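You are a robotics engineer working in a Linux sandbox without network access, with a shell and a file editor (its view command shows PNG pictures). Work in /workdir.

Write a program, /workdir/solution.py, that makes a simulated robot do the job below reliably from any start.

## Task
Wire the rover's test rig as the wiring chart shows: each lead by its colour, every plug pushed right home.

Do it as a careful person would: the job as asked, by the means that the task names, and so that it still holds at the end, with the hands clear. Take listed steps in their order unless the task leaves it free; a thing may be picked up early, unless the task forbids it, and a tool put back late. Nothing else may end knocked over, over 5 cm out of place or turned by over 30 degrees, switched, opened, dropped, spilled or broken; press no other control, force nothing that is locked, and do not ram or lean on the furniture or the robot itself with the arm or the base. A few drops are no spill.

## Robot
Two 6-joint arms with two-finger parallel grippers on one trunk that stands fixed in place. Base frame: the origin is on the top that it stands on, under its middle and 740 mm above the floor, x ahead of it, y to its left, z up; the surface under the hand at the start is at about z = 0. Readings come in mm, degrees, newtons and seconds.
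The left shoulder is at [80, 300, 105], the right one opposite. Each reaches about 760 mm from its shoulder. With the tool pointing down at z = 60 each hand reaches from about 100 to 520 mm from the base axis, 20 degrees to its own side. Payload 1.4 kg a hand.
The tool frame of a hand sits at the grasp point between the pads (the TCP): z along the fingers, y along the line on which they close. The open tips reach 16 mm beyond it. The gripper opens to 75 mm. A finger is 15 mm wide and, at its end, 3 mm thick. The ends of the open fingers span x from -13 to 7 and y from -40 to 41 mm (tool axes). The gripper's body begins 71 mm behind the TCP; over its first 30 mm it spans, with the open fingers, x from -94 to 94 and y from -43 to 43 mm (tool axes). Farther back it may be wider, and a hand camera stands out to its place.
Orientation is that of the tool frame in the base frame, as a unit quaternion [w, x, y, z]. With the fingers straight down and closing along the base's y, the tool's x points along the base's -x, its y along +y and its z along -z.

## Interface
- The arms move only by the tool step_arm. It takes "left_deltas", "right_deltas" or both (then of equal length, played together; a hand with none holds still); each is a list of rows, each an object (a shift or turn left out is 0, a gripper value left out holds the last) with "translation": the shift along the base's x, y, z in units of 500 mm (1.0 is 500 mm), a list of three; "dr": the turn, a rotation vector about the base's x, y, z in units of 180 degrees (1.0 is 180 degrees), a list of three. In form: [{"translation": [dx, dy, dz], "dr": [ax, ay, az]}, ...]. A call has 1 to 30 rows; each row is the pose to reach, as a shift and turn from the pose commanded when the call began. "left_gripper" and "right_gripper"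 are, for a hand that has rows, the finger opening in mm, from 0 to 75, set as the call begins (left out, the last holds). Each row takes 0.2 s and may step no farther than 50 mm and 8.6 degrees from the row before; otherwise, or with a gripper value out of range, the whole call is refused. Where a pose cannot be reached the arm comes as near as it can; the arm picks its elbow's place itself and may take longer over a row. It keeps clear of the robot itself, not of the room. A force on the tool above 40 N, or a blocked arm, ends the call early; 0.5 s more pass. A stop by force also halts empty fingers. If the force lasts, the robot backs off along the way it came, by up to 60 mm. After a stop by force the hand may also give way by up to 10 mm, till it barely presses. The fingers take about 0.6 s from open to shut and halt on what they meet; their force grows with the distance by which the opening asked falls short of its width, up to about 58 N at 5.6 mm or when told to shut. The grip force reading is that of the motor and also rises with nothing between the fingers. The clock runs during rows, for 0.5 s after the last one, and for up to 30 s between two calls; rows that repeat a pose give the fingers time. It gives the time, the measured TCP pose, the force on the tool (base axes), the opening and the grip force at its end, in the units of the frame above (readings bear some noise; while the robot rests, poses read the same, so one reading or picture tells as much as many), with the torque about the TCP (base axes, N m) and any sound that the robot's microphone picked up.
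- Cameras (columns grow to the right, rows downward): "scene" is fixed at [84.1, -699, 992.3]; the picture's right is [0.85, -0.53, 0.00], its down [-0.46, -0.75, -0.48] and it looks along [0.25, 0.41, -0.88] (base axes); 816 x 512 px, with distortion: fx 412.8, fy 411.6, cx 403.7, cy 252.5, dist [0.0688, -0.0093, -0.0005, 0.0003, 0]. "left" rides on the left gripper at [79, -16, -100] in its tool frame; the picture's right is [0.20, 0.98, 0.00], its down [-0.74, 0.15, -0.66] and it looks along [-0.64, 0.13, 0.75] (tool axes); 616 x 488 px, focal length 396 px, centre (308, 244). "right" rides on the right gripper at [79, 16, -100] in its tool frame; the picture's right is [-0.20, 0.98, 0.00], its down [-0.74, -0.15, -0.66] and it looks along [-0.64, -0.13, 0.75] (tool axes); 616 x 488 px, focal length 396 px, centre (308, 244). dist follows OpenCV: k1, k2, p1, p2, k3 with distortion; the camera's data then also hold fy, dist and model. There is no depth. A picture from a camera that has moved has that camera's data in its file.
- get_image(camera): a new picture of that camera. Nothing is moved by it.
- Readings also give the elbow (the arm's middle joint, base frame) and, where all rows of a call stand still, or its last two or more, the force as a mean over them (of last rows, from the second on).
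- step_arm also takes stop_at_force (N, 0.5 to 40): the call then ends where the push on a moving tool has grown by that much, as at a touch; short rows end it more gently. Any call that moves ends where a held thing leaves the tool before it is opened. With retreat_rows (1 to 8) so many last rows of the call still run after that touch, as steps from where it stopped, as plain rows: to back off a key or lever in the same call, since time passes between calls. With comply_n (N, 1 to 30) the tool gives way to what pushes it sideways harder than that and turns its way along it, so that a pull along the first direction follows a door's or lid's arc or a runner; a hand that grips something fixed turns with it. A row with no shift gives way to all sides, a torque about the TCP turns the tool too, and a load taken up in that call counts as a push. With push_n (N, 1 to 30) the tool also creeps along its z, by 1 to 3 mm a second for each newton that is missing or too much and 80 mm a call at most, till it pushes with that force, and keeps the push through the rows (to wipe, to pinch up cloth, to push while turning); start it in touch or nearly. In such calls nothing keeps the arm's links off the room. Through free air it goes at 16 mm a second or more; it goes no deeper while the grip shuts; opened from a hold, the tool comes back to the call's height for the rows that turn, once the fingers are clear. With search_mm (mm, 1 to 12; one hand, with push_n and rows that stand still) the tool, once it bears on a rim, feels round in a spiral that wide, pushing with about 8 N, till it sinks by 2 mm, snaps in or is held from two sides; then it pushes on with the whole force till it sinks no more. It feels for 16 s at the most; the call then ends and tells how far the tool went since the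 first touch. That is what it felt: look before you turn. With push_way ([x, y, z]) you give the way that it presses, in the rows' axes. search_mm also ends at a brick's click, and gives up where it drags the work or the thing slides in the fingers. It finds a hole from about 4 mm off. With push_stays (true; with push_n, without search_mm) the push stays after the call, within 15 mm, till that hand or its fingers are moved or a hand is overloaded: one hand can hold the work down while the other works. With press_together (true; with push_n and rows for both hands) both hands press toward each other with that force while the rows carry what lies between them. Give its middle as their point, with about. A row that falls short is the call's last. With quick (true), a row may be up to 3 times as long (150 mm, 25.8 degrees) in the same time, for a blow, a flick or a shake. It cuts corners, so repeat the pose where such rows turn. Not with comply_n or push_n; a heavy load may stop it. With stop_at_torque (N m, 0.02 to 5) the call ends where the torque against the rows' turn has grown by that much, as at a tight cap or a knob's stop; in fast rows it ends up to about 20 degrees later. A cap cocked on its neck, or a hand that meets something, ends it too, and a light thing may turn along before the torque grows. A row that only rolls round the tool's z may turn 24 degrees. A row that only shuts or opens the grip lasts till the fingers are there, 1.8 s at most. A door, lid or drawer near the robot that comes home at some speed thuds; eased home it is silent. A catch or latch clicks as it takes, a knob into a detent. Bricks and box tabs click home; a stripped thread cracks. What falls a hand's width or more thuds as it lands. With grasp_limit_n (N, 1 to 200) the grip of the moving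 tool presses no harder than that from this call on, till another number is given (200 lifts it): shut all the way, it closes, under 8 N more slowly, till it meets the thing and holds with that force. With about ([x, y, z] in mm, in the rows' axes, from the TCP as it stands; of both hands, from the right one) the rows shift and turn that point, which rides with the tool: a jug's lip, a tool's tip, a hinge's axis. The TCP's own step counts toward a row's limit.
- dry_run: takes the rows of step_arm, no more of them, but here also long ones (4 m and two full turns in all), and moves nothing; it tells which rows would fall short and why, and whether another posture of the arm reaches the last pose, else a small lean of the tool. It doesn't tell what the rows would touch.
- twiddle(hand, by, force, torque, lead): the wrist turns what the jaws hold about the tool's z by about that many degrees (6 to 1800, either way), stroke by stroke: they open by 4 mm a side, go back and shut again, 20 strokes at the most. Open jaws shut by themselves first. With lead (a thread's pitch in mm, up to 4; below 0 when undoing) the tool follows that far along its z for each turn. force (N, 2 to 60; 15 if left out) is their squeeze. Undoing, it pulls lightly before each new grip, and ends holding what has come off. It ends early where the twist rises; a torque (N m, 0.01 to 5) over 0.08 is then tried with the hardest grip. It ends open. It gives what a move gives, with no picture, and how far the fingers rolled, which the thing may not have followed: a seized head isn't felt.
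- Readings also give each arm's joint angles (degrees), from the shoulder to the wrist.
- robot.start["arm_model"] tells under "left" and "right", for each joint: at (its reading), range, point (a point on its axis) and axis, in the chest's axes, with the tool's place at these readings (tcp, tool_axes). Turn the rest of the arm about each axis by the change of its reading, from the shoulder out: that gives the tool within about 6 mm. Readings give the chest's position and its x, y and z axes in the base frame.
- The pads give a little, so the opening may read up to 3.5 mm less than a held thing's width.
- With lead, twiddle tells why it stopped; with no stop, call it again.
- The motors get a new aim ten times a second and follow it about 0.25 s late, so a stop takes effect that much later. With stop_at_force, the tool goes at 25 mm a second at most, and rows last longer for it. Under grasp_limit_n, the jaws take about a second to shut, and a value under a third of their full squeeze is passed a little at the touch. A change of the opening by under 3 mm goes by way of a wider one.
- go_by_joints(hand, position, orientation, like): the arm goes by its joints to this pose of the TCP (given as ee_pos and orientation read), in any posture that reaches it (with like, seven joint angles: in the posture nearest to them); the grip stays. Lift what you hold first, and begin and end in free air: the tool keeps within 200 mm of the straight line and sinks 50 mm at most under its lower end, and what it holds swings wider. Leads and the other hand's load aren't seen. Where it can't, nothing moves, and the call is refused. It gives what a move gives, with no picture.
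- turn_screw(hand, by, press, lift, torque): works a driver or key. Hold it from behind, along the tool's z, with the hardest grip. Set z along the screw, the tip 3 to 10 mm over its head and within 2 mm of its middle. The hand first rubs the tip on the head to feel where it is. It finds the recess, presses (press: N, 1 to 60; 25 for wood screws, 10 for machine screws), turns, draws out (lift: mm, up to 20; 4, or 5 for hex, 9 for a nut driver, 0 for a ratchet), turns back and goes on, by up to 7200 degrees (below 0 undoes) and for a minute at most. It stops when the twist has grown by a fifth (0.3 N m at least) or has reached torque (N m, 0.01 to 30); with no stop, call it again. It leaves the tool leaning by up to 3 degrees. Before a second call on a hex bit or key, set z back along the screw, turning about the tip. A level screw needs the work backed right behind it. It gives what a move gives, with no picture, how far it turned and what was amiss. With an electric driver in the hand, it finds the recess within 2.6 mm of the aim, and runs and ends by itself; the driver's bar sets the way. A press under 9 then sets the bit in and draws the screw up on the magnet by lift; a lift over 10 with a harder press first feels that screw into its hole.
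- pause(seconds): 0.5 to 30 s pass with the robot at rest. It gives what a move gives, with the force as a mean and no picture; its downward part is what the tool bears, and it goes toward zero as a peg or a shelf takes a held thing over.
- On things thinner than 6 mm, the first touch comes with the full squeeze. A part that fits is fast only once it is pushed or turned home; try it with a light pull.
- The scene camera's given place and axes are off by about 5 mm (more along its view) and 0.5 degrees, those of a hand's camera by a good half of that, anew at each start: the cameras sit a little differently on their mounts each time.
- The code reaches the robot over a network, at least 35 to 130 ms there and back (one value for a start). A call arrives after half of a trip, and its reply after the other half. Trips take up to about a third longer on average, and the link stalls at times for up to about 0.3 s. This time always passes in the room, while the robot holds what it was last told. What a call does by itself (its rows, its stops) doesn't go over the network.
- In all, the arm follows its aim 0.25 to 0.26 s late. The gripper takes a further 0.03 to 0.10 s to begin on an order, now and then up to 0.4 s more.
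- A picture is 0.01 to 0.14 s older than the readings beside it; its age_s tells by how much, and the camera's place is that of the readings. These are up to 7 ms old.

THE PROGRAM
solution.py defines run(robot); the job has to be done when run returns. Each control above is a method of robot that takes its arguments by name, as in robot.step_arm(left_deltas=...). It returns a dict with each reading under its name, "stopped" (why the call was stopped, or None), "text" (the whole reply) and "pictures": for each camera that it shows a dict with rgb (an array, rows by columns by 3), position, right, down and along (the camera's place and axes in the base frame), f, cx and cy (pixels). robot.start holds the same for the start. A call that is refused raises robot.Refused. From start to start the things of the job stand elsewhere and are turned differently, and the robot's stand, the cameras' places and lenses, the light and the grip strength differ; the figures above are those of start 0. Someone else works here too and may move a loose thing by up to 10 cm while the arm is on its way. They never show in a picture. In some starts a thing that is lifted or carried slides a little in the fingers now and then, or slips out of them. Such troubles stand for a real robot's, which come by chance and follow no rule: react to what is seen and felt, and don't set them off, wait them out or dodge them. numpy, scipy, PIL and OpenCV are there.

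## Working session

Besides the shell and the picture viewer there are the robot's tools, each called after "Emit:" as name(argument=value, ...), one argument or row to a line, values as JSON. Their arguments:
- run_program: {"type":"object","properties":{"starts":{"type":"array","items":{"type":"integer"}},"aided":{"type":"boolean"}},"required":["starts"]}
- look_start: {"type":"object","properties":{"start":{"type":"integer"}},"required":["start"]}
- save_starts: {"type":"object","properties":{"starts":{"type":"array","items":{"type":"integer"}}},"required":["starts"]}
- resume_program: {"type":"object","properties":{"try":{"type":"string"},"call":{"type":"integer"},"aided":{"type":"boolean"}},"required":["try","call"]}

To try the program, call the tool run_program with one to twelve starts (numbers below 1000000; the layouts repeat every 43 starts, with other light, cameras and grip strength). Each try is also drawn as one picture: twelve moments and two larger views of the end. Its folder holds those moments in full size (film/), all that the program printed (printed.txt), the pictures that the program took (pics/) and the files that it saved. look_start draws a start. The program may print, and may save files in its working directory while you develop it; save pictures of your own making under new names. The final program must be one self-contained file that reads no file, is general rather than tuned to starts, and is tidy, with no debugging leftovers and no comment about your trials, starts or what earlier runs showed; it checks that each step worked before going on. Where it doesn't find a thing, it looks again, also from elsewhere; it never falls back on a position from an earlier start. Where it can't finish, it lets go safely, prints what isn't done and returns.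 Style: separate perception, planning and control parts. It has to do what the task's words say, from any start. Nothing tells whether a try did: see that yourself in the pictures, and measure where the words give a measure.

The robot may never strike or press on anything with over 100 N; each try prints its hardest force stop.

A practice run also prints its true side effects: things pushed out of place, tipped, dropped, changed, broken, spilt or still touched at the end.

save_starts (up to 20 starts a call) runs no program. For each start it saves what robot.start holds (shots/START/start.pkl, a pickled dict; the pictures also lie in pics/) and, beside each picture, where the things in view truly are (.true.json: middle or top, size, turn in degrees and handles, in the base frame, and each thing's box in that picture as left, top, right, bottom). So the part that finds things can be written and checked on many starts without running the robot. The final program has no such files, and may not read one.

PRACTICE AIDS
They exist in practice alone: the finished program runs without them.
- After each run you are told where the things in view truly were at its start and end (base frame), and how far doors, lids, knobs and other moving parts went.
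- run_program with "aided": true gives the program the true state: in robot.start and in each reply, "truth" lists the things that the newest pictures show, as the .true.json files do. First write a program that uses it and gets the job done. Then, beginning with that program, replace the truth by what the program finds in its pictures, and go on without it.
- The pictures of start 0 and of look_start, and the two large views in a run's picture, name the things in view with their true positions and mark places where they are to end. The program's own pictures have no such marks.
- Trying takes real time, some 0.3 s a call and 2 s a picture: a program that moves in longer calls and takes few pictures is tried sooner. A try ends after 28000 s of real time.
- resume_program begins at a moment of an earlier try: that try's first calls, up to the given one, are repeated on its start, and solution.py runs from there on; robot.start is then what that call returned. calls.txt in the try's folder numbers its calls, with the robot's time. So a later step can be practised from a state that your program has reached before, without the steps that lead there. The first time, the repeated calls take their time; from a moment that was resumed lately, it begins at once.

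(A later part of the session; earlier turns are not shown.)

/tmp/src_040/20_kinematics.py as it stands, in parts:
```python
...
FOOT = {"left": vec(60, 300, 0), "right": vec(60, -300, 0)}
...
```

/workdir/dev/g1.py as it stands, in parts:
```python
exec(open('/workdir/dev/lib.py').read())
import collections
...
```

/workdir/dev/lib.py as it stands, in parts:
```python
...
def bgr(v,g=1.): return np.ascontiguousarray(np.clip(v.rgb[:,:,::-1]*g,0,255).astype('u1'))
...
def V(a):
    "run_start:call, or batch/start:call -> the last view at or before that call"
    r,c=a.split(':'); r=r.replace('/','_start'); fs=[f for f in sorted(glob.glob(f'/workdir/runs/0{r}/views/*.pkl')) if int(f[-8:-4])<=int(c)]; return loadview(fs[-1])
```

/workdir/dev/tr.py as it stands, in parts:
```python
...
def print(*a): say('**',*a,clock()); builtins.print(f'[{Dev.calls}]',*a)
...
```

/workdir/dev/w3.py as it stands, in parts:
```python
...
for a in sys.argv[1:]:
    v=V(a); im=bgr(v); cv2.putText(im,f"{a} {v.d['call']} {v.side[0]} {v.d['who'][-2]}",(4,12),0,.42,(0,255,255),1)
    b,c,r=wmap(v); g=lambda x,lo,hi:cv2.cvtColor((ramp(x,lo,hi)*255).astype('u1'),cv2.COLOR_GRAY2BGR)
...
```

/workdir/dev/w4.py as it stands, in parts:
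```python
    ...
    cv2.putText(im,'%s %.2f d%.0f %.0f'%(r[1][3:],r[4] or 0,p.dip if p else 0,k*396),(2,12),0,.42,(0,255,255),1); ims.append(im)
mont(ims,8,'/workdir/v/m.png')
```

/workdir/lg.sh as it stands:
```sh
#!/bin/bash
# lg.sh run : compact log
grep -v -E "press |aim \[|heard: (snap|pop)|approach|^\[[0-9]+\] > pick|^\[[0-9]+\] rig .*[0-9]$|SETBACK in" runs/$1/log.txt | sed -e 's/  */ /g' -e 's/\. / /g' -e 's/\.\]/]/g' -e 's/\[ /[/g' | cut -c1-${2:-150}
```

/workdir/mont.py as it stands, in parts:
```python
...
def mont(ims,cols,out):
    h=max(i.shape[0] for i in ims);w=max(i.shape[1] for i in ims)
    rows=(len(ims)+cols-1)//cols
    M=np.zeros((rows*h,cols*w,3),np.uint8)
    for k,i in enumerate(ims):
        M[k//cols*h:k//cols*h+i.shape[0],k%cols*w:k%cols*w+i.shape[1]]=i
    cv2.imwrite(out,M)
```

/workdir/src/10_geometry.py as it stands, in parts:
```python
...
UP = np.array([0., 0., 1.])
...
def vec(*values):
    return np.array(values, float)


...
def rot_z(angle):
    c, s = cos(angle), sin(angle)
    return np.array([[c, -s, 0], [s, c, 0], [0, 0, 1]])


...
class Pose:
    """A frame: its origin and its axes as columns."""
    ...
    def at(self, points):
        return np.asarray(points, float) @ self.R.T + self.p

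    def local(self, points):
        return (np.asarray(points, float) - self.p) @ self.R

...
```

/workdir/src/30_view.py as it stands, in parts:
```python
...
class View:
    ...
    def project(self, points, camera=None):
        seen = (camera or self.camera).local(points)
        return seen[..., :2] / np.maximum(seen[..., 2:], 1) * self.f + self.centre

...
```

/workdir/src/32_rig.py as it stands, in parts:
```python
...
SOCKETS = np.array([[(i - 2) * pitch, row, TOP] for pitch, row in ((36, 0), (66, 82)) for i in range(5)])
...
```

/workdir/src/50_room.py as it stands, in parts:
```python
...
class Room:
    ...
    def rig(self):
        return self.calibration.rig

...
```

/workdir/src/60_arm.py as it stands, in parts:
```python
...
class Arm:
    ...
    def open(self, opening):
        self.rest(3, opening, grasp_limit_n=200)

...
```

```bash
cd /workdir && cat > dev/zs.py <<'E'
# zs.py cols half scale run:call:socket ... : zoom on a socket
exec(open('/workdir/dev/lib.py').read())
cols,h,k=int(sys.argv[1]),int(sys.argv[2]),float(sys.argv[3]); ims=[]
for a in sys.argv[4:]:
    r,c,s=a.split(':'); v=V(r+':'+c); im=cv2.copyMakeBorder(bgr(v,1.2),300,300,300,300,0); x,y=np.clip(v.project(v.rig.at(SOCKETS[int(s)]+UP*8)),-100,700).astype(int)+300
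    im=cv2.resize(im[y-h:y+h,x-h:x+h],None,fx=k,fy=k,interpolation=cv2.INTER_CUBIC); cv2.putText(im,f"{a} {v.d['call']}",(4,12),0,.42,(0,255,255),1); ims.append(im)
mont(ims,cols,'/workdir/v/m.png')
E
ls runs/043_start22/views | tr '\n' ' ' | cut -c1-2000; echo; python3 dev/zs.py 4 60 3 43/22:1165:7 43/22:1169:7 43/22:1175:7 43/22:1262:7 43/12:1284:7 43/12:1300:7 43/16:1169:7 43/16:1190:7  43/19:916:2 43/19:930:2 43/19:945:2 43/19:956:2
```

```text
0004.pkl 0006.pkl 0009.pkl 0011.pkl 0013.pkl 0015.pkl 0017.pkl 0019.pkl 0021.pkl 0023.pkl 0025.pkl 0028.pkl 0030.pkl 0033.pkl 0035.pkl 0037.pkl 0039.pkl 0042.pkl 0044.pkl 0046.pkl 0048.pkl 0051.pkl 0053.pkl 0067.pkl 0069.pkl 0081.pkl 0098.pkl 0100.pkl 0111.pkl 0135.pkl 0138.pkl 0140.pkl 0142.pkl 0152.pkl 0171.pkl 0173.pkl 0184.pkl 0202.pkl 0206.pkl 0208.pkl 0225.pkl 0227.pkl 0239.pkl 0257.pkl 0259.pkl 0267.pkl 0283.pkl 0285.pkl 0297.pkl 0300.pkl 0302.pkl 0304.pkl 0314.pkl 0336.pkl 0338.pkl 0349.pkl 0370.pkl 0374.pkl 0376.pkl 0392.pkl 0394.pkl 0409.pkl 0428.pkl 0430.pkl 0440.pkl 0462.pkl 0466.pkl 0469.pkl 0471.pkl 0483.pkl 0501.pkl 0503.pkl 0514.pkl 0536.pkl 0538.pkl 0554.pkl 0557.pkl 0559.pkl 0575.pkl 0577.pkl 0591.pkl 0608.pkl 0610.pkl 0621.pkl 0641.pkl 0643.pkl 0659.pkl 0663.pkl 0666.pkl 0668.pkl 0678.pkl 0697.pkl 0699.pkl 0714.pkl 0740.pkl 0744.pkl 0750.pkl 0753.pkl 0755.pkl 0757.pkl 0760.pkl 0763.pkl 0765.pkl 0767.pkl 0769.pkl 0786.pkl 0788.pkl 0802.pkl 0820.pkl 0822.pkl 0833.pkl 0861.pkl 0864.pkl 0866.pkl 0868.pkl 0880.pkl 0907.pkl 0909.pkl 0911.pkl 0913.pkl 0915.pkl 0917.pkl 0919.pkl 0921.pkl 0923.pkl 0930.pkl 0932.pkl 0934.pkl 0936.pkl 0938.pkl 0940.pkl 0942.pkl 0944.pkl 0951.pkl 0953.pkl 0955.pkl 0957.pkl 0959.pkl 0961.pkl 0963.pkl 0965.pkl 0967.pkl 0969.pkl 0984.pkl 0986.pkl 1000.pkl 1002.pkl 1004.pkl 1006.pkl 1008.pkl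 1017.pkl 1046.pkl 1048.pkl 1050.pkl 1052.pkl 1062.pkl 1092.pkl 1094.pkl 1096.pkl 1098.pkl 1108.pkl 1129.pkl 1131.pkl 1142.pkl 1162.pkl 1165.pkl 1167.pkl 1169.pkl 1171.pkl 1173.pkl 1175.pkl 1188.pkl 1190.pkl 1202.pkl 1204.pkl 1222.pkl 1225.pkl 1235.pkl 1245.pkl 1262.pkl 1264.pkl 1282.pkl 1284.pkl 1296.pkl 1299.pkl 1308.pkl 1319.pkl 1344.pkl 1347.pkl 1349.pkl 1361.pkl 1363.pkl 1379.pkl 1382.pkl 1395.pkl 1398.pkl 1400.pkl 1402.pkl 1404.pkl 1406.pkl 1408.pkl 1420.pkl 1422.pkl 1437.pkl 1439.pkl 1452.pkl 1455.pkl 1464.pkl 1475.pkl 1493.pkl 1495.pkl 1507.pkl 1509.pkl 1521.pkl 1524.pkl 1534.pkl 1545.pkl 1564.pkl 1566.pkl 1582.pkl 1584.pkl 1597.pkl 16
```

View /workdir/v/m.png

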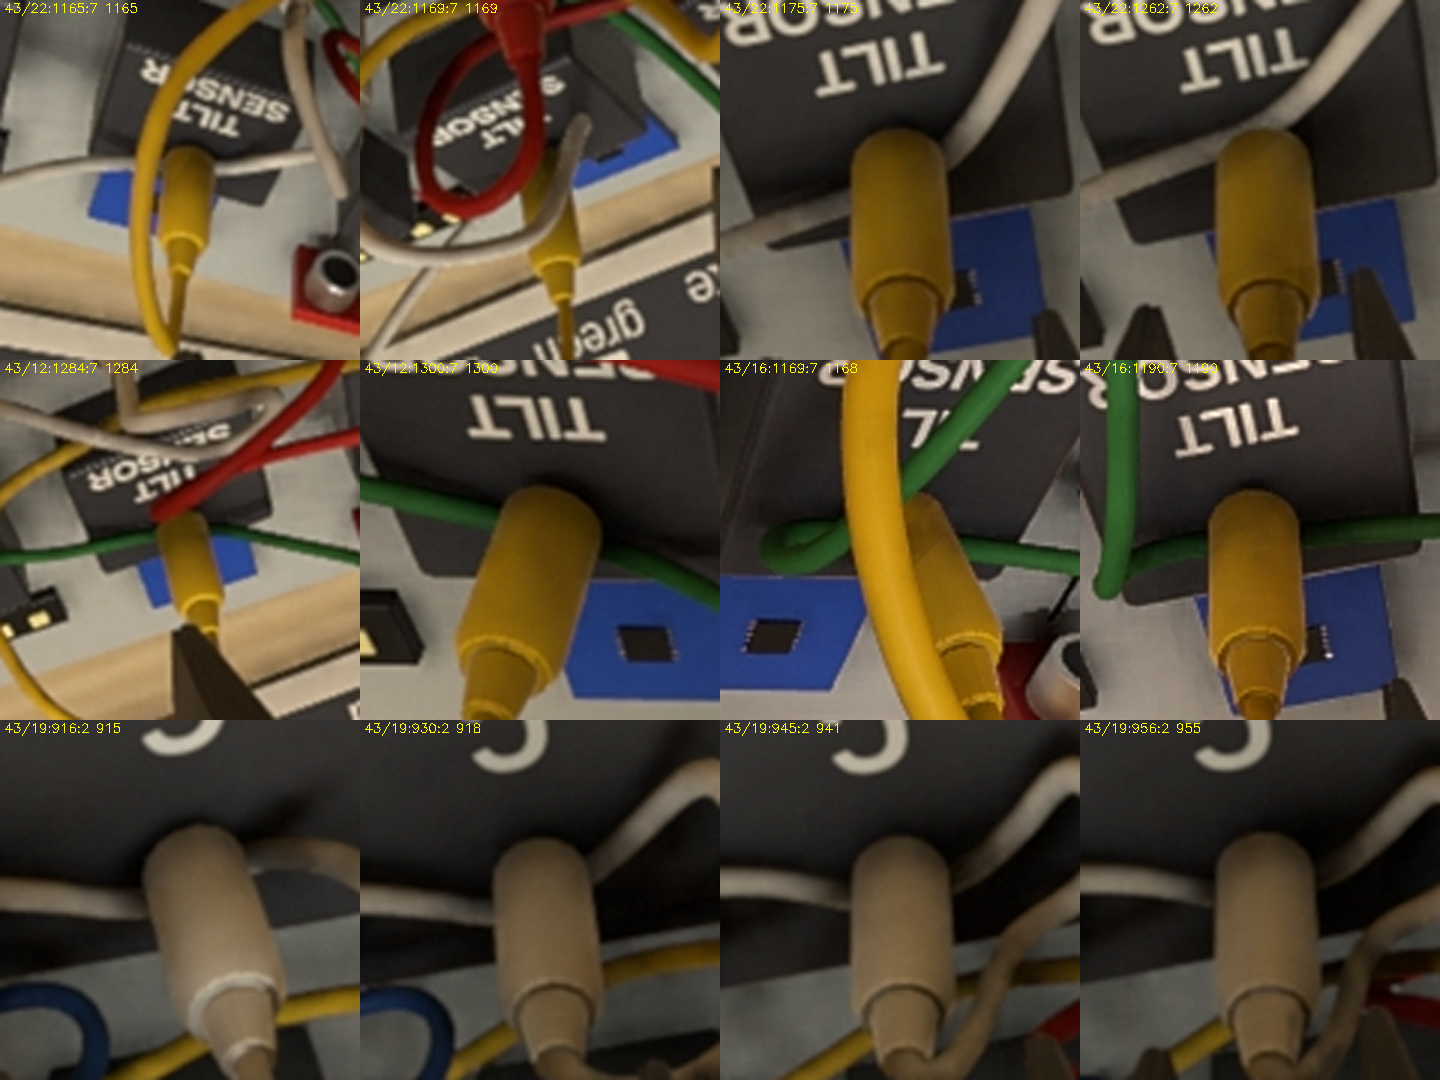

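```bash
cd /workdir && ./lg.sh 043_start15 175 | head -75; sed -n 120,200p dev/hooks.py; cat dev/tr.py
```

```text
[26] chart [473.6 208.7 -1 ] -94 {'red': (1, 5), 'green': (3, 6), 'blue': (4, 9), 'yellow': (0, 7), 'white': (2, 8)}
[35] (not registered)
[46] search [red[465 -200 1] rig[429 75] y-6 d1 s0.91 red[174 -170 0] rig[296 -187] y174 d-1 s0.70]
[46] search [green[158 -284 -0] rig[397 -242] y175 d-0 s0.85 green[451 -311 -2] rig[528 21] y-5 d1 s0.73]
[46] search [blue[534 713 2] rig[-397 467] y11 d2 s0.73 blue[243 670 3] rig[-463 181] y-171 d-1 s0.72]
[46] search [yellow[406 583 6] rig[-323 301] y-24 d0 s0.96 yellow[137 713 1] rig[-541 97] y152 d1 s0.69]
[46] search [white[417 485 5] rig[-226 277] y-7 d0 s0.95 white[120 519 6] rig[-366 12] y172 d0 s0.91]
[46] search [green[158 -284 -0] rig[397 -242] y175 d-0 s0.85 green[451 -311 -2] rig[528 21] y-5 d1 s0.73]
[60] < pick [green[450 -309 1] rig[526 21] y-5 d0 s0.80 G(right t7 away)] 1s
[60] > lay_down right green[450 -309 1] rig[526 21] y-5 d0 s0.80 G(right t7 away) green[356 -28 6] rig[230 35] y20 d-0 s0.00
[65] search [green[356 -28 6] rig[230 35] y20 d-0 s0.00 green[158 -284 -0] rig[397 -242] y175 d-0 s0.85]
[80] < pick [green[356 -21 5] rig[222 37] y32 d-0 s0.70 G(left t28 away)] 2s
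[80] > lay_out left L(RANGE SENSOR end [-254 54])
[83] swivel S([-170 10 0] y-69 a-62 t29)
[104] sits True slant 6.2 s 15.6 x 5.7 y 0.0 sc 0.79
[130] PUSH True green RANGE SENSOR slant 6.1 s 15.1 x 6.3 y -0.0 sc 0.77 t229 w370 c34
[133] gap green None true g0.5
[136] search [green[140 411 4] rig[-258 -5] y107 d19 s0.84]
[148] < pick [green[139 412 9] rig[-259 -6] y108 d14 s0.77 G(left t14 away)] 1s
[148] swivel S([-72 -28 18.5] y21 a-62 t34)
[171] sits True slant -2.1 s 6.9 x 5.9 y -0.1 sc 0.70
[199] PUSH True green D slant -1.4 s 9.0 x 4.7 y 0.1 sc 0.71 t332 w597 c44
[202] gap green -0.25 true g0.5 g0.5
[203] search [white[417 485 5] rig[-226 280] y-7 d0 s0.95 white[120 519 6] rig[-366 16] y172 d0 s0.91]
[216] < pick [white[122 516 9] rig[-363 17] y174 d-0 s0.94 G(left t28 away)] 3s
[216] > lay_out left L(LIGHT STRIP end [252 44])
[220] swivel S([120 -41 0] y21 a-62 t34)
[242] sits True slant 2.4 s 10.0 x 9.7 y -0.5 sc 0.86
[273] PUSH True white LIGHT STRIP slant 2.9 s 11.1 x 9.2 y -0.4 sc 0.90 t455 w809 c53
[276] gap white 0.25 true w0.5 g0.5
[279] search [white[331 -77 11] rig[265 -6] y-62 d16 s0.89]
[294] < pick [white[330 -76 14] rig[264 -7] y-62 d18 s0.99 G(left t14 away)] 3s
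[294] swivel S([72 -28 18.5] y21 a-58 t34)
[319] sits True slant 4.9 s 9.8 x 9.1 y -0.4 sc 0.92
[352] PUSH True white C slant 6.1 s 11.9 x 7.8 y -0.2 sc 0.87 t578 w1079 c65
[355] gap white 0.0 true w0.5 w0.5 g0.5 g0.5
[356] search [yellow[406 583 6] rig[-322 305] y-24 d0 s0.96 yellow[137 713 1] rig[-541 103] y152 d1 s0.69]
[367] < pick [yellow[137 702 11] rig[-531 99] y158 d-1 s0.87 G(left t28 away)] 2s
[367] > lay_out left L(A end [-262 5])
[370] swivel S([-170 10 0] y-68 a-63 t29)
[390] sits True slant 8.4 s 15.1 x 6.6 y -0.1 sc 0.86
[420] PUSH True yellow A slant 8.8 s 15.1 x 6.9 y -0.1 sc 0.93 t695 w1301 c74
[423] gap yellow 0.5 true y0.5 w0.5 w0.5 g0.5 g0.5
[426] search [yellow[104 402 15] rig[-263 -42] y85 d40 s0.77]
[426] > unplug left yellow 0
[428] gap yellow -0.75 true y0.5 w0.5 w0.5 g0.5
[439] ! stopped stopped in row 2 (left hand): the force on the tool passed its limit at 40 N (the readings are from after the stop); the commanded pose is now the measured one
[440] ** Trying again: the left arm was stopped: stopped in row 2 (left hand): the force on the tool passed its limit at 40 N (the readings are from after the stop); the comma
[444] search [yellow[99 395 18] rig[-259 -49] y111 d53 s0.77]
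[446] ** Trying again: the yellow plug lies out of reach t736 w1375 c82
[450] search [yellow[99 396 18] rig[-260 -49] y112 d56 s0.77]
[452] ** Trying again: the yellow plug lies out of reach t750 w1394 c86
[456] search [yellow[99 396 18] rig[-259 -49] y112 d53 s0.77]
[458] ** Trying again: the yellow plug lies out of reach t764 w1412 c89
[468] search []
[468] > unplug left yellow 0
[470] gap yellow 0.25 true y1.5 w0.5 w0.5 g0.5 g0.5
[480] < unplug yellow[1 0 10] rig[73 -285] y0 d-78 s1.00 1s
[480] > lay_out left L(A end [-258 38])
[516] PUSH True yellow A slant 13.5 s 14.7 x 1.5 y -0.1 sc 0.59 t856 w1606 c97
[519] gap yellow 0.0 true y0.5 w0.5 w0.5 g0.5 g0.5
[522] search [yellow[201 416 8] rig[-241 54] y49 d6 s0.96]
[535] < pick [yellow[203 418 5] rig[-242 55] y49 d-2 s0.97 G(left t0 away)] 1s
[535] > lay_down left yellow[203 418 5] rig[-242 55] y49 d-2 s0.97 G(left t0 away) yellow[278 418 6] rig[-215 126] y45 d-0 s0.00
[542] search [yellow[274 416 9] rig[-215 121] y40 d9 s0.97]
[555] < pick [yellow[276 421 6] rig[-218 125] y40 d2 s0.87 G(left t14 away)] 2s
[555] swivel S([135 -41 0] y21 a-74 t34)
[578] sits True slant -3.5 s 8.9 x 7.9 y -0.4 sc 0.88
[605] PUSH True yellow TILT SENSOR slant -3.3 s 9.5 x 7.8 y -0.4 sc 0.86 t992 w1884 c108
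[608] gap yellow 0.25 true y0.5 y0.5 w0.5 w0.5 g0.5
[609] search [red[465 -200 1] rig[429 74] y-6 d1 s0.91 red[174 -170 0] rig[294 -187] y174 d-1 s0.70]
[624] < pick [red[176 -166 3] rig[292 -183] y-179 d0 s0.97 G(right t7 toward)] 1s
[624] > lay_down right red[176 -166 3] rig[292 -183] y-179 d0 s0.97 G(right t7 toward) red[147 -111 6] rig[230 -190] y-160 d-0 s0.00
[629] search [red[147 -111 6] rig[230 -190] y-160 d-0 s0.00 red[465 -200 1] rig[429 74] y-6 d1 s0.91]
[642] < pick [red[145 -111 4] rig[229 -192] y-165 d-1 s0.77 G(left t28 away)] 1s
import builtins
_log=None
def say(*a):
    global _log
    _log=_log or open('log.txt','w'); builtins.print(f'[{Dev.calls}]',*a,file=_log,flush=True)
T0=_time.time()
def clock(): return 't%.0f w%.0f c%.0f'%(Dev.job.link.reply['time'],_time.time()-T0,_time.process_time())
def print(*a): say('**',*a,clock()); builtins.print(f'[{Dev.calls}]',*a)
def hs(h): return 'slant %.1f s %.1f x %.1f y %.1f sc %.2f'%(slant_of(h),grip_spot(h),h.middle[0]+(10.5-h.middle[2])*h.axis[0]/h.axis[2],h.middle[1],h.score)
def rl(p): return Dev.room.rig.local(p).round(0)
_short=short
def short(x):
    if isinstance(x,Layout): return f'L({SOCKET_NAMES[x.socket]} end {rl(x.free_end.middle)[:2]})'
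    if isinstance(x,Plug): return f'{x.colour}{x.middle.round(0)} rig{rl(x.middle)[:2]} y{x.yaw:.0f} d{x.dip:.0f} s{x.score:.2f}'
    return _short(x) if not isinstance(x,(tuple,list)) else '['+' '.join(short(y) for y in x[:6])+']'
def true_gaps():
    return ' '.join('%s%.1f'%(t['name'][0],t['centre'][2]-50.5) for t in Dev.truth if t['name'].endswith('jack plug') and 45<t['centre'][2]<66)
_sw=Handler.swivel
def _swivel(self,arm,slant,layout):
    f=Planner.swivel
    def g(s,*a):
        r=f(s,*a); say('  swivel',short(r)); return r
    Planner.swivel=g
    try: _sw(self,arm,slant,layout)
    finally: Planner.swivel=f
Handler.swivel=_swivel
_press=Arm.press
def press(self,point,way,axes):
    for force,step in _press(self,point,way,axes):
        say('      press',way[2],force,'step %.1f depth %.1f'%(step,TOP-self.pose.at(point)[2]),'w',self.opening,'F',self.link.reply[self.side+'_contact_force'],'turn',turn_of(self.pose.R@axes.T)); yield force,step
Arm.press=press
after(Insertion,'_aim',lambda s,r,tip,goal,w: setattr(s,'note','aim %s h %.1f lean %.1f'%((s._landing(r,tip,goal[2])-goal)[:2],s._read(tip)[2]-goal[2],s.lean)))
after(Insertion,'_lower',lambda s,r,tip,floor: say('    ',s.note,'lower',r,'%.1f'%(s._read(tip)[2]-floor)) if r else setattr(s,'note',s.note+' lag %.1f'%(s.arm.command-s.arm.joints)[1]))
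after(Insertion,'_measure_miss',lambda s,r: say('    ',s.note,'miss',r if r is None else s.scout.room.rig.R.T@r,hs(s.held),len(s.views),'lean %.1f'%s.lean))
after(Insertion,'_push',lambda s,r: say('    PUSH',r,s.colour,SOCKET_NAMES[s.socket],hs(s.held),clock()))
after(Insertion,'_approach',lambda s,r: say('    approach',hs(s.held),'turn %.0f'%wrap(heading(-r[:,0])-heading(s.scout.room.rig.R[:,1]))))
_il=Insertion.look
def il(s):
    first=s.held is None; r=_il(s)
    if first: say('   sits',s.plug_sits_well(),hs(s.held))
    return r
Insertion.look=il
_sg=standing_gap
def standing_gap(view,colour,hole):
    r=_sg(view,colour,hole)
    if not Dev.audit: say('    gap',colour,r,'true',true_gaps())
    return r
Dev.audit=False
_gaps=Scout.seated_gaps
def gaps(s):
    Dev.audit=True; r=_gaps(s); Dev.audit=False; say('AUDIT',r,'true',true_gaps(),clock()); return r
Scout.seated_gaps=gaps
after(Arm,'grip_firmly',lambda s,r: None if s.holds_plug else say('   grip',s.opening,s.squeeze,'at',s.pose.at(GRIP_POINT)))
after(Scout,'register',lambda s,r,v: None if r or (v.sample(v.clear,s.room.rig.at(MARKS[None]))>.9).sum()<5 else say('   (not registered)'))
after(Scout,'read_chart',lambda s,r: say('chart',s.room.chart.p,'%.0f'%heading(s.room.chart.R[:,0]),r))
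after(Scout,'calibrate',lambda s,r: say('rig',s.room.rig.p,'%.0f'%heading(s.room.rig.R[:,0]),s.worker.side,clock()))
after(Scout,'find_rig_again',lambda s,r: say('rig',s.room.rig.p,'%.0f'%heading(s.room.rig.R[:,0])))
after(Scout,'search',lambda s,r,cols,*a: [say('search',short(s.room.plugs[c])) for c in cols])
trace(Handler,'pick','lay_down','lay_out','unplug','put_down','push_again')
_init=Job.__init__
def _job(self,robot):
    Dev.job=self; _init(self,Spy(robot)); Dev.room=self.room
Job.__init__=_job
def capped(f):
    def g(self,*a):
        if _time.time()>DEADLINE or Dev.setbacks>=MAX_SETBACKS: raise GiveUp('dev cap')
        return f(self,*a)
    return g
Dev.setbacks=0
after(Job,'recover',lambda s,r,*a: setattr(Dev,'setbacks',Dev.setbacks+1))
Job.first_end=capped(Job.first_end); Job.second_end=capped(Job.second_end)
```

```bash
cd /workdir && cat dev/p1.py; ls dev/*.pkl; ls shots | head -50 | tr '\n' ' '; for s in 12 13 14 15 16 17 18 19 20 21 22 26; do echo -n "$s: "; grep -c "> unplug" runs/043_start$s/log.txt; grep "PUSH" runs/043_start$s/log.txt | awk '{printf "%s%s-%s ", $1,$4,$5}'; echo; done
```

```text
exec(open('/workdir/dev/lib.py').read())
WIRING=dict(green=(3,6),white=(2,8),yellow=(0,7),red=(1,5),blue=(4,9))
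for s in map(int,sys.argv[1:]):
    T=[t for c in('scene','left','right') for t in json.load(open(f'shots/{s}/pics/000_{c}.true.json'))['things']]; N={t['name']:t for t in T}
    if 'test rig' not in N: continue
    cal=Calibration(); r=N['test rig']; cal.guess_rig(Pose(vec(*r['centre'][:2],0)+rot_z(r['yaw'])@[0,-60,0],rot_z(r['yaw']))); room=Room(cal); P=Planner(room); W='right' if r['centre'][1]<0 else 'left'
    room.chart=room.likely_chart; out=[]; mount=loadview('runs/038_start12/views/0085.pkl').mount
    for c,ss in WIRING.items():
        t=time.time(); L=P.layout(W,c,ss); t=time.time()-t
        if L is None: out.append(c+' None'); room.seated.update({k:c for k in ss}); continue
        ups=[P.upright(W,mount,Plug(c,GRIP_POINT,rot_y(a)@UP),L.socket) is not None for a in (0,15,30)]
        room.seated[L.socket]=c; g=P.grasp(W,L.free_end,True); sw=g and P.swivel(W,g.slant(L.free_end),L.free_end.middle,L.socket); o=[k for k in ss if k!=L.socket][0]
        ups+=[P.upright(W,mount,Plug(c,GRIP_POINT,rot_y(a)@UP),o) is not None for a in (0,15,30)]; room.seated[o]=c
        I=lambda p:','.join('%d'%x for x in cal.rig.local(p)[:2].round())
        out.append(f"{c[0]}{L.socket} ({I(L.free_end.middle)}) t{g and g.tilt} sw{sw and (I(sw.corner),round(wrap(sw.yaw-r['yaw'])),sw.last_tilt)} {'' if all(ups) else ''.join('01'[u] for u in ups)} {t:.0f}s".replace("'",''))
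    print(s,' | '.join(out))
dev/body.pkl
dev/cal1.pkl
dev/t2.pkl
0 1 10 11 12 13 14 15 16 17 18 19 2 20 21 22 23 24 25 26 27 28 29 3 30 31 32 33 34 35 36 37 38 39 4 40 41 42 5 6 7 8 9 12: 2
[129]green-RANGE [201]green-D [309]white-LIGHT [387]white-C [479]yellow-A [549]yellow-TILT [624]yellow-TILT [787]red-LEFT [864]red-B [957]blue-RIGHT [1145]blue-RIGHT [1270]blue-E 
13: 1
[149]green-RANGE [225]green-D [520]white-LIGHT [589]white-C [690]yellow-A [924]yellow-TILT 
14: 0
[109]green-RANGE [184]green-D [271]white-LIGHT [343]white-C [427]yellow-A [510]yellow-TILT [616]red-LEFT [694]red-B [795]blue-RIGHT [877]blue-E 
15: 4
[130]green-RANGE [199]green-D [273]white-LIGHT [352]white-C [420]yellow-A [516]yellow-A [605]yellow-TILT [694]red-LEFT [782]red-LEFT 
16: 0
[131]green-RANGE [258]green-D [300]green-D [404]white-LIGHT [493]white-C [611]yellow-A [750]yellow-TILT [857]red-LEFT [935]red-B [1034]blue-RIGHT [1117]blue-E 
17: 5
[136]green-RANGE [208]green-D [282]white-LIGHT [350]white-C [441]yellow-A [509]yellow-A [721]red-LEFT [993]blue-E [1151]blue-RIGHT [1265]yellow-TILT [1360]red-LEFT 
18: 0
[116]green-RANGE [149]green-RANGE [304]green-D [496]white-LIGHT [598]yellow-A [691]yellow-TILT [755]red-LEFT [829]red-B [936]blue-RIGHT [1077]blue-E [1288]white-C 
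19: 0
[120]green-RANGE [185]green-D [302]white-LIGHT [391]white-C [493]yellow-A [551]yellow-TILT [626]red-LEFT [701]red-B [799]blue-RIGHT [868]blue-E 
20: 2
[148]green-RANGE [223]green-D [323]white-LIGHT [436]white-C [538]yellow-A [693]yellow-A [875]red-LEFT [958]red-B [1097]blue-RIGHT [1171]blue-E [1320]yellow-A [1438]yellow-TILT 
21: 0
[135]green-RANGE [211]green-D [345]white-LIGHT [419]white-C [511]yellow-A [612]yellow-TILT [684]red-LEFT [835]red-B [943]blue-RIGHT [1018]blue-E 
22: 9
[132]green-RANGE [199]green-D [280]white-LIGHT [367]white-C [459]yellow-A [533]yellow-TILT [638]red-LEFT [737]red-B [858]blue-E [1159]blue-RIGHT [1259]yellow-TILT [1344]yellow-TILT [1490]yellow-TILT [1561]yellow-TILT [1696]yellow-TILT [1772]yellow-TILT [1927]yellow-TILT [2000]yellow-TILT 
26: 2
[127]green-RANGE [204]green-D [276]white-LIGHT [568]yellow-A [640]yellow-TILT [747]red-LEFT 
```

```bash
cd /workdir && ls runs/043_start15 | head; grep -E "^ *(42[6-9]|43[0-9]|440)\b" runs/043_start15/calls.txt | cut -c1-260; grep -E "^\[(42[6-9]|43[0-9]|440)\]" runs/043_start15/log.txt | cut -c1-220; echo; for a in 13:823 17:609 22:997 26:417 16:748 22:1863; do s=${a%:*}; c=${a#*:}; echo "== $a"; awk -F'[][]' -v c=$c '$2>=c-6 && $2<=c' runs/043_start$s/log.txt | cut -c1-200; done
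```

```text
calls.txt
film
film.png
log.txt
pics
printed.txt
solution.py
views
426 703.5 s get_image
427 708.8 s step_arm
428 708.9 s get_image
429 711.0 s step_arm
430 712.1 s step_arm
431 713.2 s step_arm
432 714.3 s step_arm
433 715.9 s step_arm
434 717.0 s step_arm
435 718.1 s step_arm
436 719.1 s step_arm
437 720.8 s step_arm
438 721.9 s step_arm
439 723.1 s step_arm
440 724.0 s go_by_joints
[426] search [yellow[104. 402.  15.] rig[-263.  -42.] y85 d40 s0.77]
[426] > unplug left yellow 0
[428]     gap yellow -0.75 true y0.5 w0.5 w0.5 g0.5
[439]    ! stopped stopped in row 2 (left hand): the force on the tool passed its limit at 40 N (the readings are from after the stop); the commanded pose is now the measured one
[440]   SETBACK in unplug the left arm was stopped: stopped in row 2 (left hand): the force on the tool passed its limit at 40 N (the readings are from after the stop); the commanded pose is now the measured one
[440] ** Trying again: the left arm was stopped: stopped in row 2 (left hand): the force on the tool passed its limit at 40 N (the readings are from after the stop); the commanded pose is now the measured one. t724 w1357

== 13:823
[823]    ! stopped stopped in row 2 (right hand): the force on the tool passed its limit at 46 N (the readings are from after the stop); the commanded pose is now the measured one
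== 17:609
[609]    ! stopped stopped in row 2 (left hand): the force on the tool passed its limit at 43 N (the readings are from after the stop); the commanded pose is now the measured one
== 22:997
[997]    ! stopped stopped in row 2 (right hand): the force on the tool passed its limit at 42 N (the readings are from after the stop); the commanded pose is now the measured one
== 26:417
[417]    ! stopped stopped in row 2 (left hand): the force on the tool passed its limit at 40 N (the readings are from after the stop); the commanded pose is now the measured one
== 16:748
[743]      aim [-2. -1.] h 2.2 lean 1.1 lower True -1.7
[744]       press -1.0 3 step 1.0 depth 5.8 w 10.7 F [6.5, 0.7, 6.1] turn [ 0.4 -0.  -0.1]
[745]       press -1.0 7 step 2.2 depth 8.0 w 10.7 F [2.3, 0.0, 11.4] turn [ 0.3 -0.1 -0.1]
[746]       press -1.0 11 step 2.3 depth 10.3 w 10.7 F [-0.4, -0.4, 13.9] turn [ 0.3 -0.  -0.1]
[747]    ! heard: snap
[747]       press -1.0 15 step 0.8 depth 11.1 w 10.7 F [0.9, -0.5, 21.0] turn [ 0.2 -0.1 -0. ]
[748]    ! stopped stopped in row 3 (right hand): the force on the tool passed its limit at 40 N (the readings are from after the stop); the commanded pose is now the measured one
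== 22:1863
[1860]       press -1.0 3 step 0.2 depth 11.0 w 11.1 F [-0.9, -0.1, 7.6] turn [ 0.2 -0.2 -0.1]
[1861]       press -1.0 7 step 0.2 depth 11.2 w 11.1 F [1.3, -0.2, 12.0] turn [-0.1 -0.2 -0.1]
[1862]       press -1.0 11 step 0.2 depth 11.4 w 11.1 F [0.8, 0.9, 16.6] turn [ 0.1  0.  -0.1]
[1863]    ! stopped stopped in row 3 (right hand): the force on the tool passed its limit at 40 N (the readings are from after the stop); the commanded pose is now the measured one
```

```bash
cd /workdir && cat > dev/rigs.py <<'E'
exec(open('/workdir/dev/lib.py').read())
R={}
for s in range(43):
    T=[t for c in('scene','left','right') for t in json.load(open(f'shots/{s}/pics/000_{c}.true.json'))['things']]; N={t['name']:t for t in T}
    if 'test rig' not in N: print(s,'none'); continue
    r=N['test rig']; p=vec(*r['centre'][:2],0)+rot_z(r['yaw'])@[0,-60,0]; R[s]=(p[0],p[1],r['yaw']); W='right' if r['centre'][1]<0 else 'left'
    rig=Pose(p,rot_z(r['yaw'])); print(s,W,p[:2].round(),round(r['yaw']+90),'foot in rig',rig.local(FOOT[W])[:2].round(), 'other',rig.local(FOOT[W]*vec(1,-1,1))[:2].round())
pickle.dump(R,open('dev/rigs.pkl','wb'))
E
python3 dev/rigs.py
```

```text
0 right [ 259. -191.] 19 foot in rig [  39. -224.] other [-529.  -29.]
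1 none
2 right [ 269. -189.] -10 foot in rig [ 146. -186.] other [-445. -291.]
3 right [ 257. -113.] -9 foot in rig [ 216. -165.] other [-377. -259.]
4 right [ 253. -222.] 12 foot in rig [  36. -205.] other [-551.  -80.]
5 right [ 300. -242.] 6 foot in rig [  32. -245.] other [-564. -182.]
6 none
7 right [ 249. -237.] 11 foot in rig [  25. -198.] other [-564.  -83.]
8 left [242. 199.] 12 foot in rig [-137. -157.] other [ 450. -282.]
9 right [ 275. -166.] -20 foot in rig [ 199. -156.] other [-365. -361.]
10 right [ 261. -189.] 2 foot in rig [ 104. -205.] other [-496. -184.]
11 right [ 245. -191.] 10 foot in rig [  75. -201.] other [-516.  -97.]
12 right [ 279. -190.] -6 foot in rig [ 133. -207.] other [-464. -269.]
13 right [ 279. -207.] 14 foot in rig [  38. -235.] other [-544.  -90.]
14 right [ 256. -194.] -5 foot in rig [ 123. -186.] other [-475. -239.]
15 none
16 right [ 266. -193.] -12 foot in rig [ 148. -179.] other [-439. -304.]
17 none
18 right [ 287. -193.] 1 foot in rig [ 103. -229.] other [-497. -218.]
19 right [ 258. -157.] -17 foot in rig [ 194. -147.] other [-380. -323.]
20 right [ 312. -187.] 2 foot in rig [ 104. -256.] other [-496. -235.]
21 right [ 204. -152.] 16 foot in rig [ 103. -180.] other [-474.  -14.]
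22 right [ 309. -171.] -3 foot in rig [ 142. -242.] other [-457. -273.]
23 right [ 306. -207.] 1 foot in rig [  89. -248.] other [-511. -237.]
24 right [ 280. -201.] 5 foot in rig [  79. -228.] other [-519. -176.]
25 right [ 261. -237.] 7 foot in rig [  38. -208.] other [-558. -134.]
26 none
27 right [ 305. -179.] 8 foot in rig [  85. -259.] other [-509. -175.]
28 left [268. 227.] -11 foot in rig [ -32. -218.] other [ 557. -104.]
29 none
30 right [ 284. -221.] -3 foot in rig [  91. -220.] other [-508. -251.]
31 right [ 265. -177.] -2 foot in rig [ 130. -201.] other [-469. -222.]
32 right [ 264. -197.] 6 foot in rig [  81. -214.] other [-516. -151.]
33 right [ 254. -202.] 2 foot in rig [  91. -197.] other [-509. -176.]
34 right [ 233. -171.] 0 foot in rig [ 129. -173.] other [-471. -173.]
35 right [ 283. -167.] -15 foot in rig [ 186. -181.] other [-394. -336.]
36 none
37 right [ 244. -203.] 25 foot in rig [  10. -207.] other [-534.   46.]
38 none
39 right [ 296. -206.] 11 foot in rig [  47. -250.] other [-542. -135.]
40 right [ 276. -226.] 5 foot in rig [  55. -222.] other [-543. -170.]
41 right [ 272. -186.] 5 foot in rig [  95. -221.] other [-503. -169.]
42 right [ 259. -249.] 10 foot in rig [  15. -205.] other [-576. -100.]
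```

```bash
cd /workdir && cat dev/b1.py; echo ------; cat dev/b2.py; grep -h -B3 "robot's body" runs/043_start*/log.txt | grep -v "press\|aim" | cut -c1-330 | head -70
```

```text
exec(open('/workdir/dev/lib.py').read())
import re,collections
L=pickle.load(open('runs/039_start12/log.pkl','rb')); cal=Calibration(); cal.guess_rig(Pose(vec(2000,0,0),rot_z(-90))); room=Room(cal)
D=[]
for side,q,t in L:
    m=re.search(r'row 3: ([^;]*); short by ([\d.]+) mm',t)
    D.append((side,q,'ok' if 'every row' in t else m.group(1) if m else 'early',float(m.group(2)) if m else 0))
print(collections.Counter((d[0],d[2]) for d in D))
pickle.dump(D,open('dev/body.pkl','wb'))
im=np.full((700,1400,3),255,'u1')
for side,q,k,s in D:
    if k=='early': continue
    mid,rad=room.balls(side,q); T=forward(side,q); cam=mid[-4]; m=MIRROR[side]; c=room.clearance(side,q)
    col=(0,160,0) if k=='ok' else (0,0,255) if 'body' in k else (255,0,0)
    f=FOOT[side]
    if q[0]<45: cv2.circle(im,(int(norm((cam-f)[:2])*2),int(650-cam[2]*1.6)),3,col,-1 if c>2 else 1)
    else: cv2.circle(im,(int(1000+T.p[1]*m),int(560-T.p[0])),3,col,-1 if c>2 else 1)
for x in range(0,300,50): cv2.line(im,(x*2,0),(x*2,700),(200,200,200)); cv2.line(im,(0,int(650-x*1.6)),(600,int(650-x*1.6)),(200,200,200))
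cv2.circle(im,(1000,560),30,(0,0,0)); cv2.circle(im,(700,500),30,(0,0,0)); cv2.circle(im,(1300,500),30,(0,0,0))
cv2.imwrite('v/m.png',im)
------
exec(open('/workdir/dev/lib.py').read())
D=[d for d in pickle.load(open('dev/body.pkl','rb')) if d[2]=='ok' or 'body' in d[2]]; bad=np.array([d[2]!='ok' for d in D]); sh=np.array([d[3] for d in D])
SK=[skeleton(d[0],d[1]) for d in D]; F=np.array([FOOT[d[0]] for d in D]); M=np.array([MIRROR[d[0]] for d in D])
P=np.array([s[1].p for s in SK]); R=np.array([s[1].R for s in SK]); J=np.array([s[0] for s in SK])
def post(p,f,r,h):
    out=np.linalg.norm(p[...,:2]-f[...,:2],axis=-1)-r; ov=p[...,2]-h; return np.hypot(np.maximum(out,0),np.maximum(ov,0))+np.minimum(np.maximum(out,ov),0)
names='footr footh trunkr trunkh postr camx camy camz camr bx bz br wr kr fr ur'.split()
x0=vec(36,150,55,80,30,86,17,-108,26,30,-76,24,45,50,35,25)
def clear(x,parts=False):
    d=dict(zip(names,x)); fb=FINGER_BALLS+vec(0,37,0,0)
    hb=np.vstack([fb,fb*vec(1,-1,1,1),HAND_BALLS,[d['bx'],0,d['bz'],d['br']]]); mid=np.einsum('nij,bj->nbi',R,hb[:,:3])+P[:,None]
    cam=np.einsum('nij,nj->ni',R,np.c_[np.full(len(M),d['camx']),d['camy']*M,np.full(len(M),d['camz'])])+P
    fore=[J[:,1]+(J[:,2]-J[:,1])*t for t in (.2,.4,.6,.8)]
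    pts=np.concatenate([mid,np.stack([cam,J[:,3],J[:,2],*fore],1)],1); rad=np.r_[hb[:,3],d['camr'],d['wr'],d['kr'],[d['fr']]*4]
    a=post(pts,F[:,None],d['footr'],d['footh'])-rad; b=post(pts,ORIGIN,d['trunkr'],d['trunkh'])-rad; c=post(pts,ORIGIN,d['postr'],900)-rad
    u=J[:,1]-J[:,0]; t=np.clip(np.einsum('nbi,ni->nb',pts-J[:,:1],u)/264**2,0,1); e=(np.linalg.norm(pts-J[:,:1]-t[...,None]*u[:,None],axis=2)-d['ur']-rad)[:,:-5]
    A=np.stack([a.min(1),b.min(1),c.min(1),e.min(1)]); return A if parts else A.min(0)
def loss(x):
    c=clear(x); return (np.where(bad,3*np.logaddexp(0,c/3),np.logaddexp(0,-c/3))).sum()+((x-x0)**2).sum()/300
near=np.array([d[1][0]<62 for d in D])
for fr_,fh,ur in ((36,150,25),(55,140,25),(62,130,30),(66,125,35),(70,125,35),(70,125,0),(62,150,0),(75,130,0)):
    x=x0.copy(); x[[0,1,15]]=fr_,fh,ur; x[9]=0; x[2]=62; x[4]=25; c=clear(x); print(fr_,fh,ur,'near: missed',(near&bad&(c>2)).sum(),'false',(near&~bad&(c<2)).sum(),'of',(near&bad).sum(),' far: missed',(~near&bad&(c>2)).sum(),'false',(~near&~bad&(c<2)).sum())
[263]   < pick [white[420.  66.   9.] rig[-219.  193.] y4 d2 s0.66 G(right t28 away)] 3s
[263] > lay_out right L(LIGHT STRIP end [255.  61.])
[266]   swivel S([135. -41.   0.] y16 a-60 t34)
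[284]    ! right hand out of reach, approached as far as the arm can: row 1 (row 1: the arm would meet the robot's body; short by 3.0 mm and 0.0 degrees)
--
[324]   < pick [white[ 375. -476.    7.] rig[289.  -0.] y-50 d-0 s0.98 G(right t28 away)] 2s
[324] > lay_out right L(LIGHT STRIP end [256.  94.])
[327]   swivel S([135. -41.   0.] y16 a-62 t34)
[350]    ! right hand out of reach, approached as far as the arm can: row 1 (row 1: the arm would meet the robot's body; short by 9.0 mm and 1.0 degrees)
--
[397]   < pick [white[ 363. -484.    6.] rig[294. -16.] y-38 d0 s0.99 G(right t28 away)] 2s
[397] > lay_out right L(LIGHT STRIP end [256.  94.])
[400]   swivel S([135. -41.   0.] y16 a-62 t34)
[422]    ! right hand out of reach, approached as far as the arm can: row 1 (row 1: the arm would meet the robot's body; short by 8.0 mm and 1.0 degrees)
--
[1391] > pick left red[383. 423.   7.] rig[-303.  141.] y69 d7 s0.98 G(left t22 away)
[1404]   < pick [red[386. 424.   7.] rig[-304.  144.] y71 d-1 s0.84 G(left t22 away)] 1s
[1404]   swivel S([120. -41.   0.] y-28 a-69 t34)
[1409]    ! left hand out of reach, approached as far as the arm can: row 1 (row 1: the arm would meet the robot's body; short by 23.0 mm and 6.0 degrees)
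--
[994]   < pick [blue[149. 114.   7.] rig[-323. -144.] y161 d0 s0.85 G(right t28 away)] 1s
[994] > lay_out right L(E end [261.  16.])
[997]   swivel S([150. -41.   0.] y5 a-62 t34)
[1019]    ! right hand out of reach, approached as far as the arm can: row 1 (row 1: the arm would meet the robot's body; short by 5.0 mm and 1.0 degrees)
--
[864] > pick right blue[ 340. -434.    5.] rig[268.  34.] y-44 d6 s0.92 G(right t22 away)
[878]   < pick [blue[ 338. -435.    7.] rig[268.  33.] y-44 d-0 s0.87 G(right t22 away)] 2s
[878]   swivel S([135. -41.   0.] y-17 a-68 t34)
[898]    ! right hand out of reach, approached as far as the arm can: row 1 (row 1: the arm would meet the robot's body; short by 4.0 mm and 1.0 degrees)
--
[907] rig [ 315.  -165.1    0. ] -92
[919] search [blue[ 160. -378.   20.] rig[ 218. -147.] y-100 d59 s0.62]
[919] > pick right blue[ 160. -378.   20.] rig[ 218. -147.] y-100 d59 s0.62 G(right t-18 away)
[924]    ! right hand out of reach, approached as far as the arm can: row 2 (row 2: the arm would meet the robot's body; short by 6.0 mm and 1.0 degrees)
--
[930] rig [ 314.9 -165.     0. ] -92
[940] search [blue[ 161. -378.   20.] rig[ 218. -147.] y-100 d59 s0.61]
[940] > pick right blue[ 161. -378.   20.] rig[ 218. -147.] y-100 d59 s0.61 G(right t-18 away)
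[945]    ! right hand out of reach, approached as far as the arm can: row 2 (row 2: the arm would meet the robot's body; short by 4.0 mm and 0.0 degrees)
--
[1004] > pick right blue[ 295. -399.    5.] rig[234. -12.] y-58 d10 s0.94 G(right t22 away)
[1015]   < pick [blue[ 295. -397.    6.] rig[233. -12.] y-59 d-3 s0.85 G(right t22 away)] 2s
[1015]   swivel S([135. -41.   0.] y-17 a-71 t34)
[1037]    ! right hand out of reach, approached as far as the arm can: row 1 (row 1: the arm would meet the robot's body; short by 5.0 mm and 1.0 degrees)
--
[1048] > pick right blue[ 329. -420.    5.] rig[255.  23.] y-48 d7 s0.94 G(right t22 away)
[1060]   < pick [blue[ 329. -421.    7.] rig[256.  23.] y-48 d-1 s0.86 G(right t22 away)] 2s
[1060]   swivel S([135. -41.   0.] y-17 a-69 t34)
[1083]    ! right hand out of reach, approached as far as the arm can: row 1 (row 1: the arm would meet the robot's body; short by 8.0 mm and 1.0 degrees)
--
[326]   swivel S([120. -41.   0.] y-22 a-68 t34)
[347]    sits True slant 16.8 s 13.4 x 14.6 y -1.2 sc 0.65
[355]     approach slant 27.4 s 19.8 x 8.2 y -0.3 sc 0.61 turn 74
[359]    ! left hand out of reach, approached as far as the arm can: row 1 (row 1: the arm would meet the robot's body; short by 8.0 mm and 3.0 degrees)
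--
[386] > pick left white[294. -13.  14.] rig[159. 256.] y-108 d28 s0.77 G(left t0 away)
[397]   < pick [white[296. -16.  10.] rig[160. 259.] y-114 d21 s0.88 G(left t0 away)] 1s
[397]   swivel S([150. -41.   0.] y-21 a-69 t34)
[398]    ! left hand out of reach, approached as far as the arm can: row 15 (row 15: the arm would meet the robot's body; short by 19.0 mm and 4.0 degrees)
--
[420] > pick left white[285.  62.   6.] rig[139. 196.] y-2 d7 s0.90 G(left t22 away)
[433]   < pick [white[287.  58.   7.] rig[141. 201.] y-1 d2 s0.83 G(left t22 away)] 1s
[433]   swivel S([150. -41.   0.] y-28 a-66 t34)
[434]    ! left hand out of reach, approached as far as the arm can: row 13 (row 13: the arm would meet the robot's body; short by 16.0 mm and 1.0 degrees)
--
[443] > pick left white[164.  -1.   6.] rig[252. 120.] y-54 d9 s0.89 G(left t22 away)
[453]   < pick [white[164.  -5.   8.] rig[255. 122.] y-54 d2 s0.96 G(left t14 away)] 2s
[453]   swivel S([150. -41.   0.] y-28 a-74 t34)
[454]    ! left hand out of reach, approached as far as the arm can: row 11 (row 11: the arm would meet the robot's body; short by 21.0 mm and 3.0 degrees)
```

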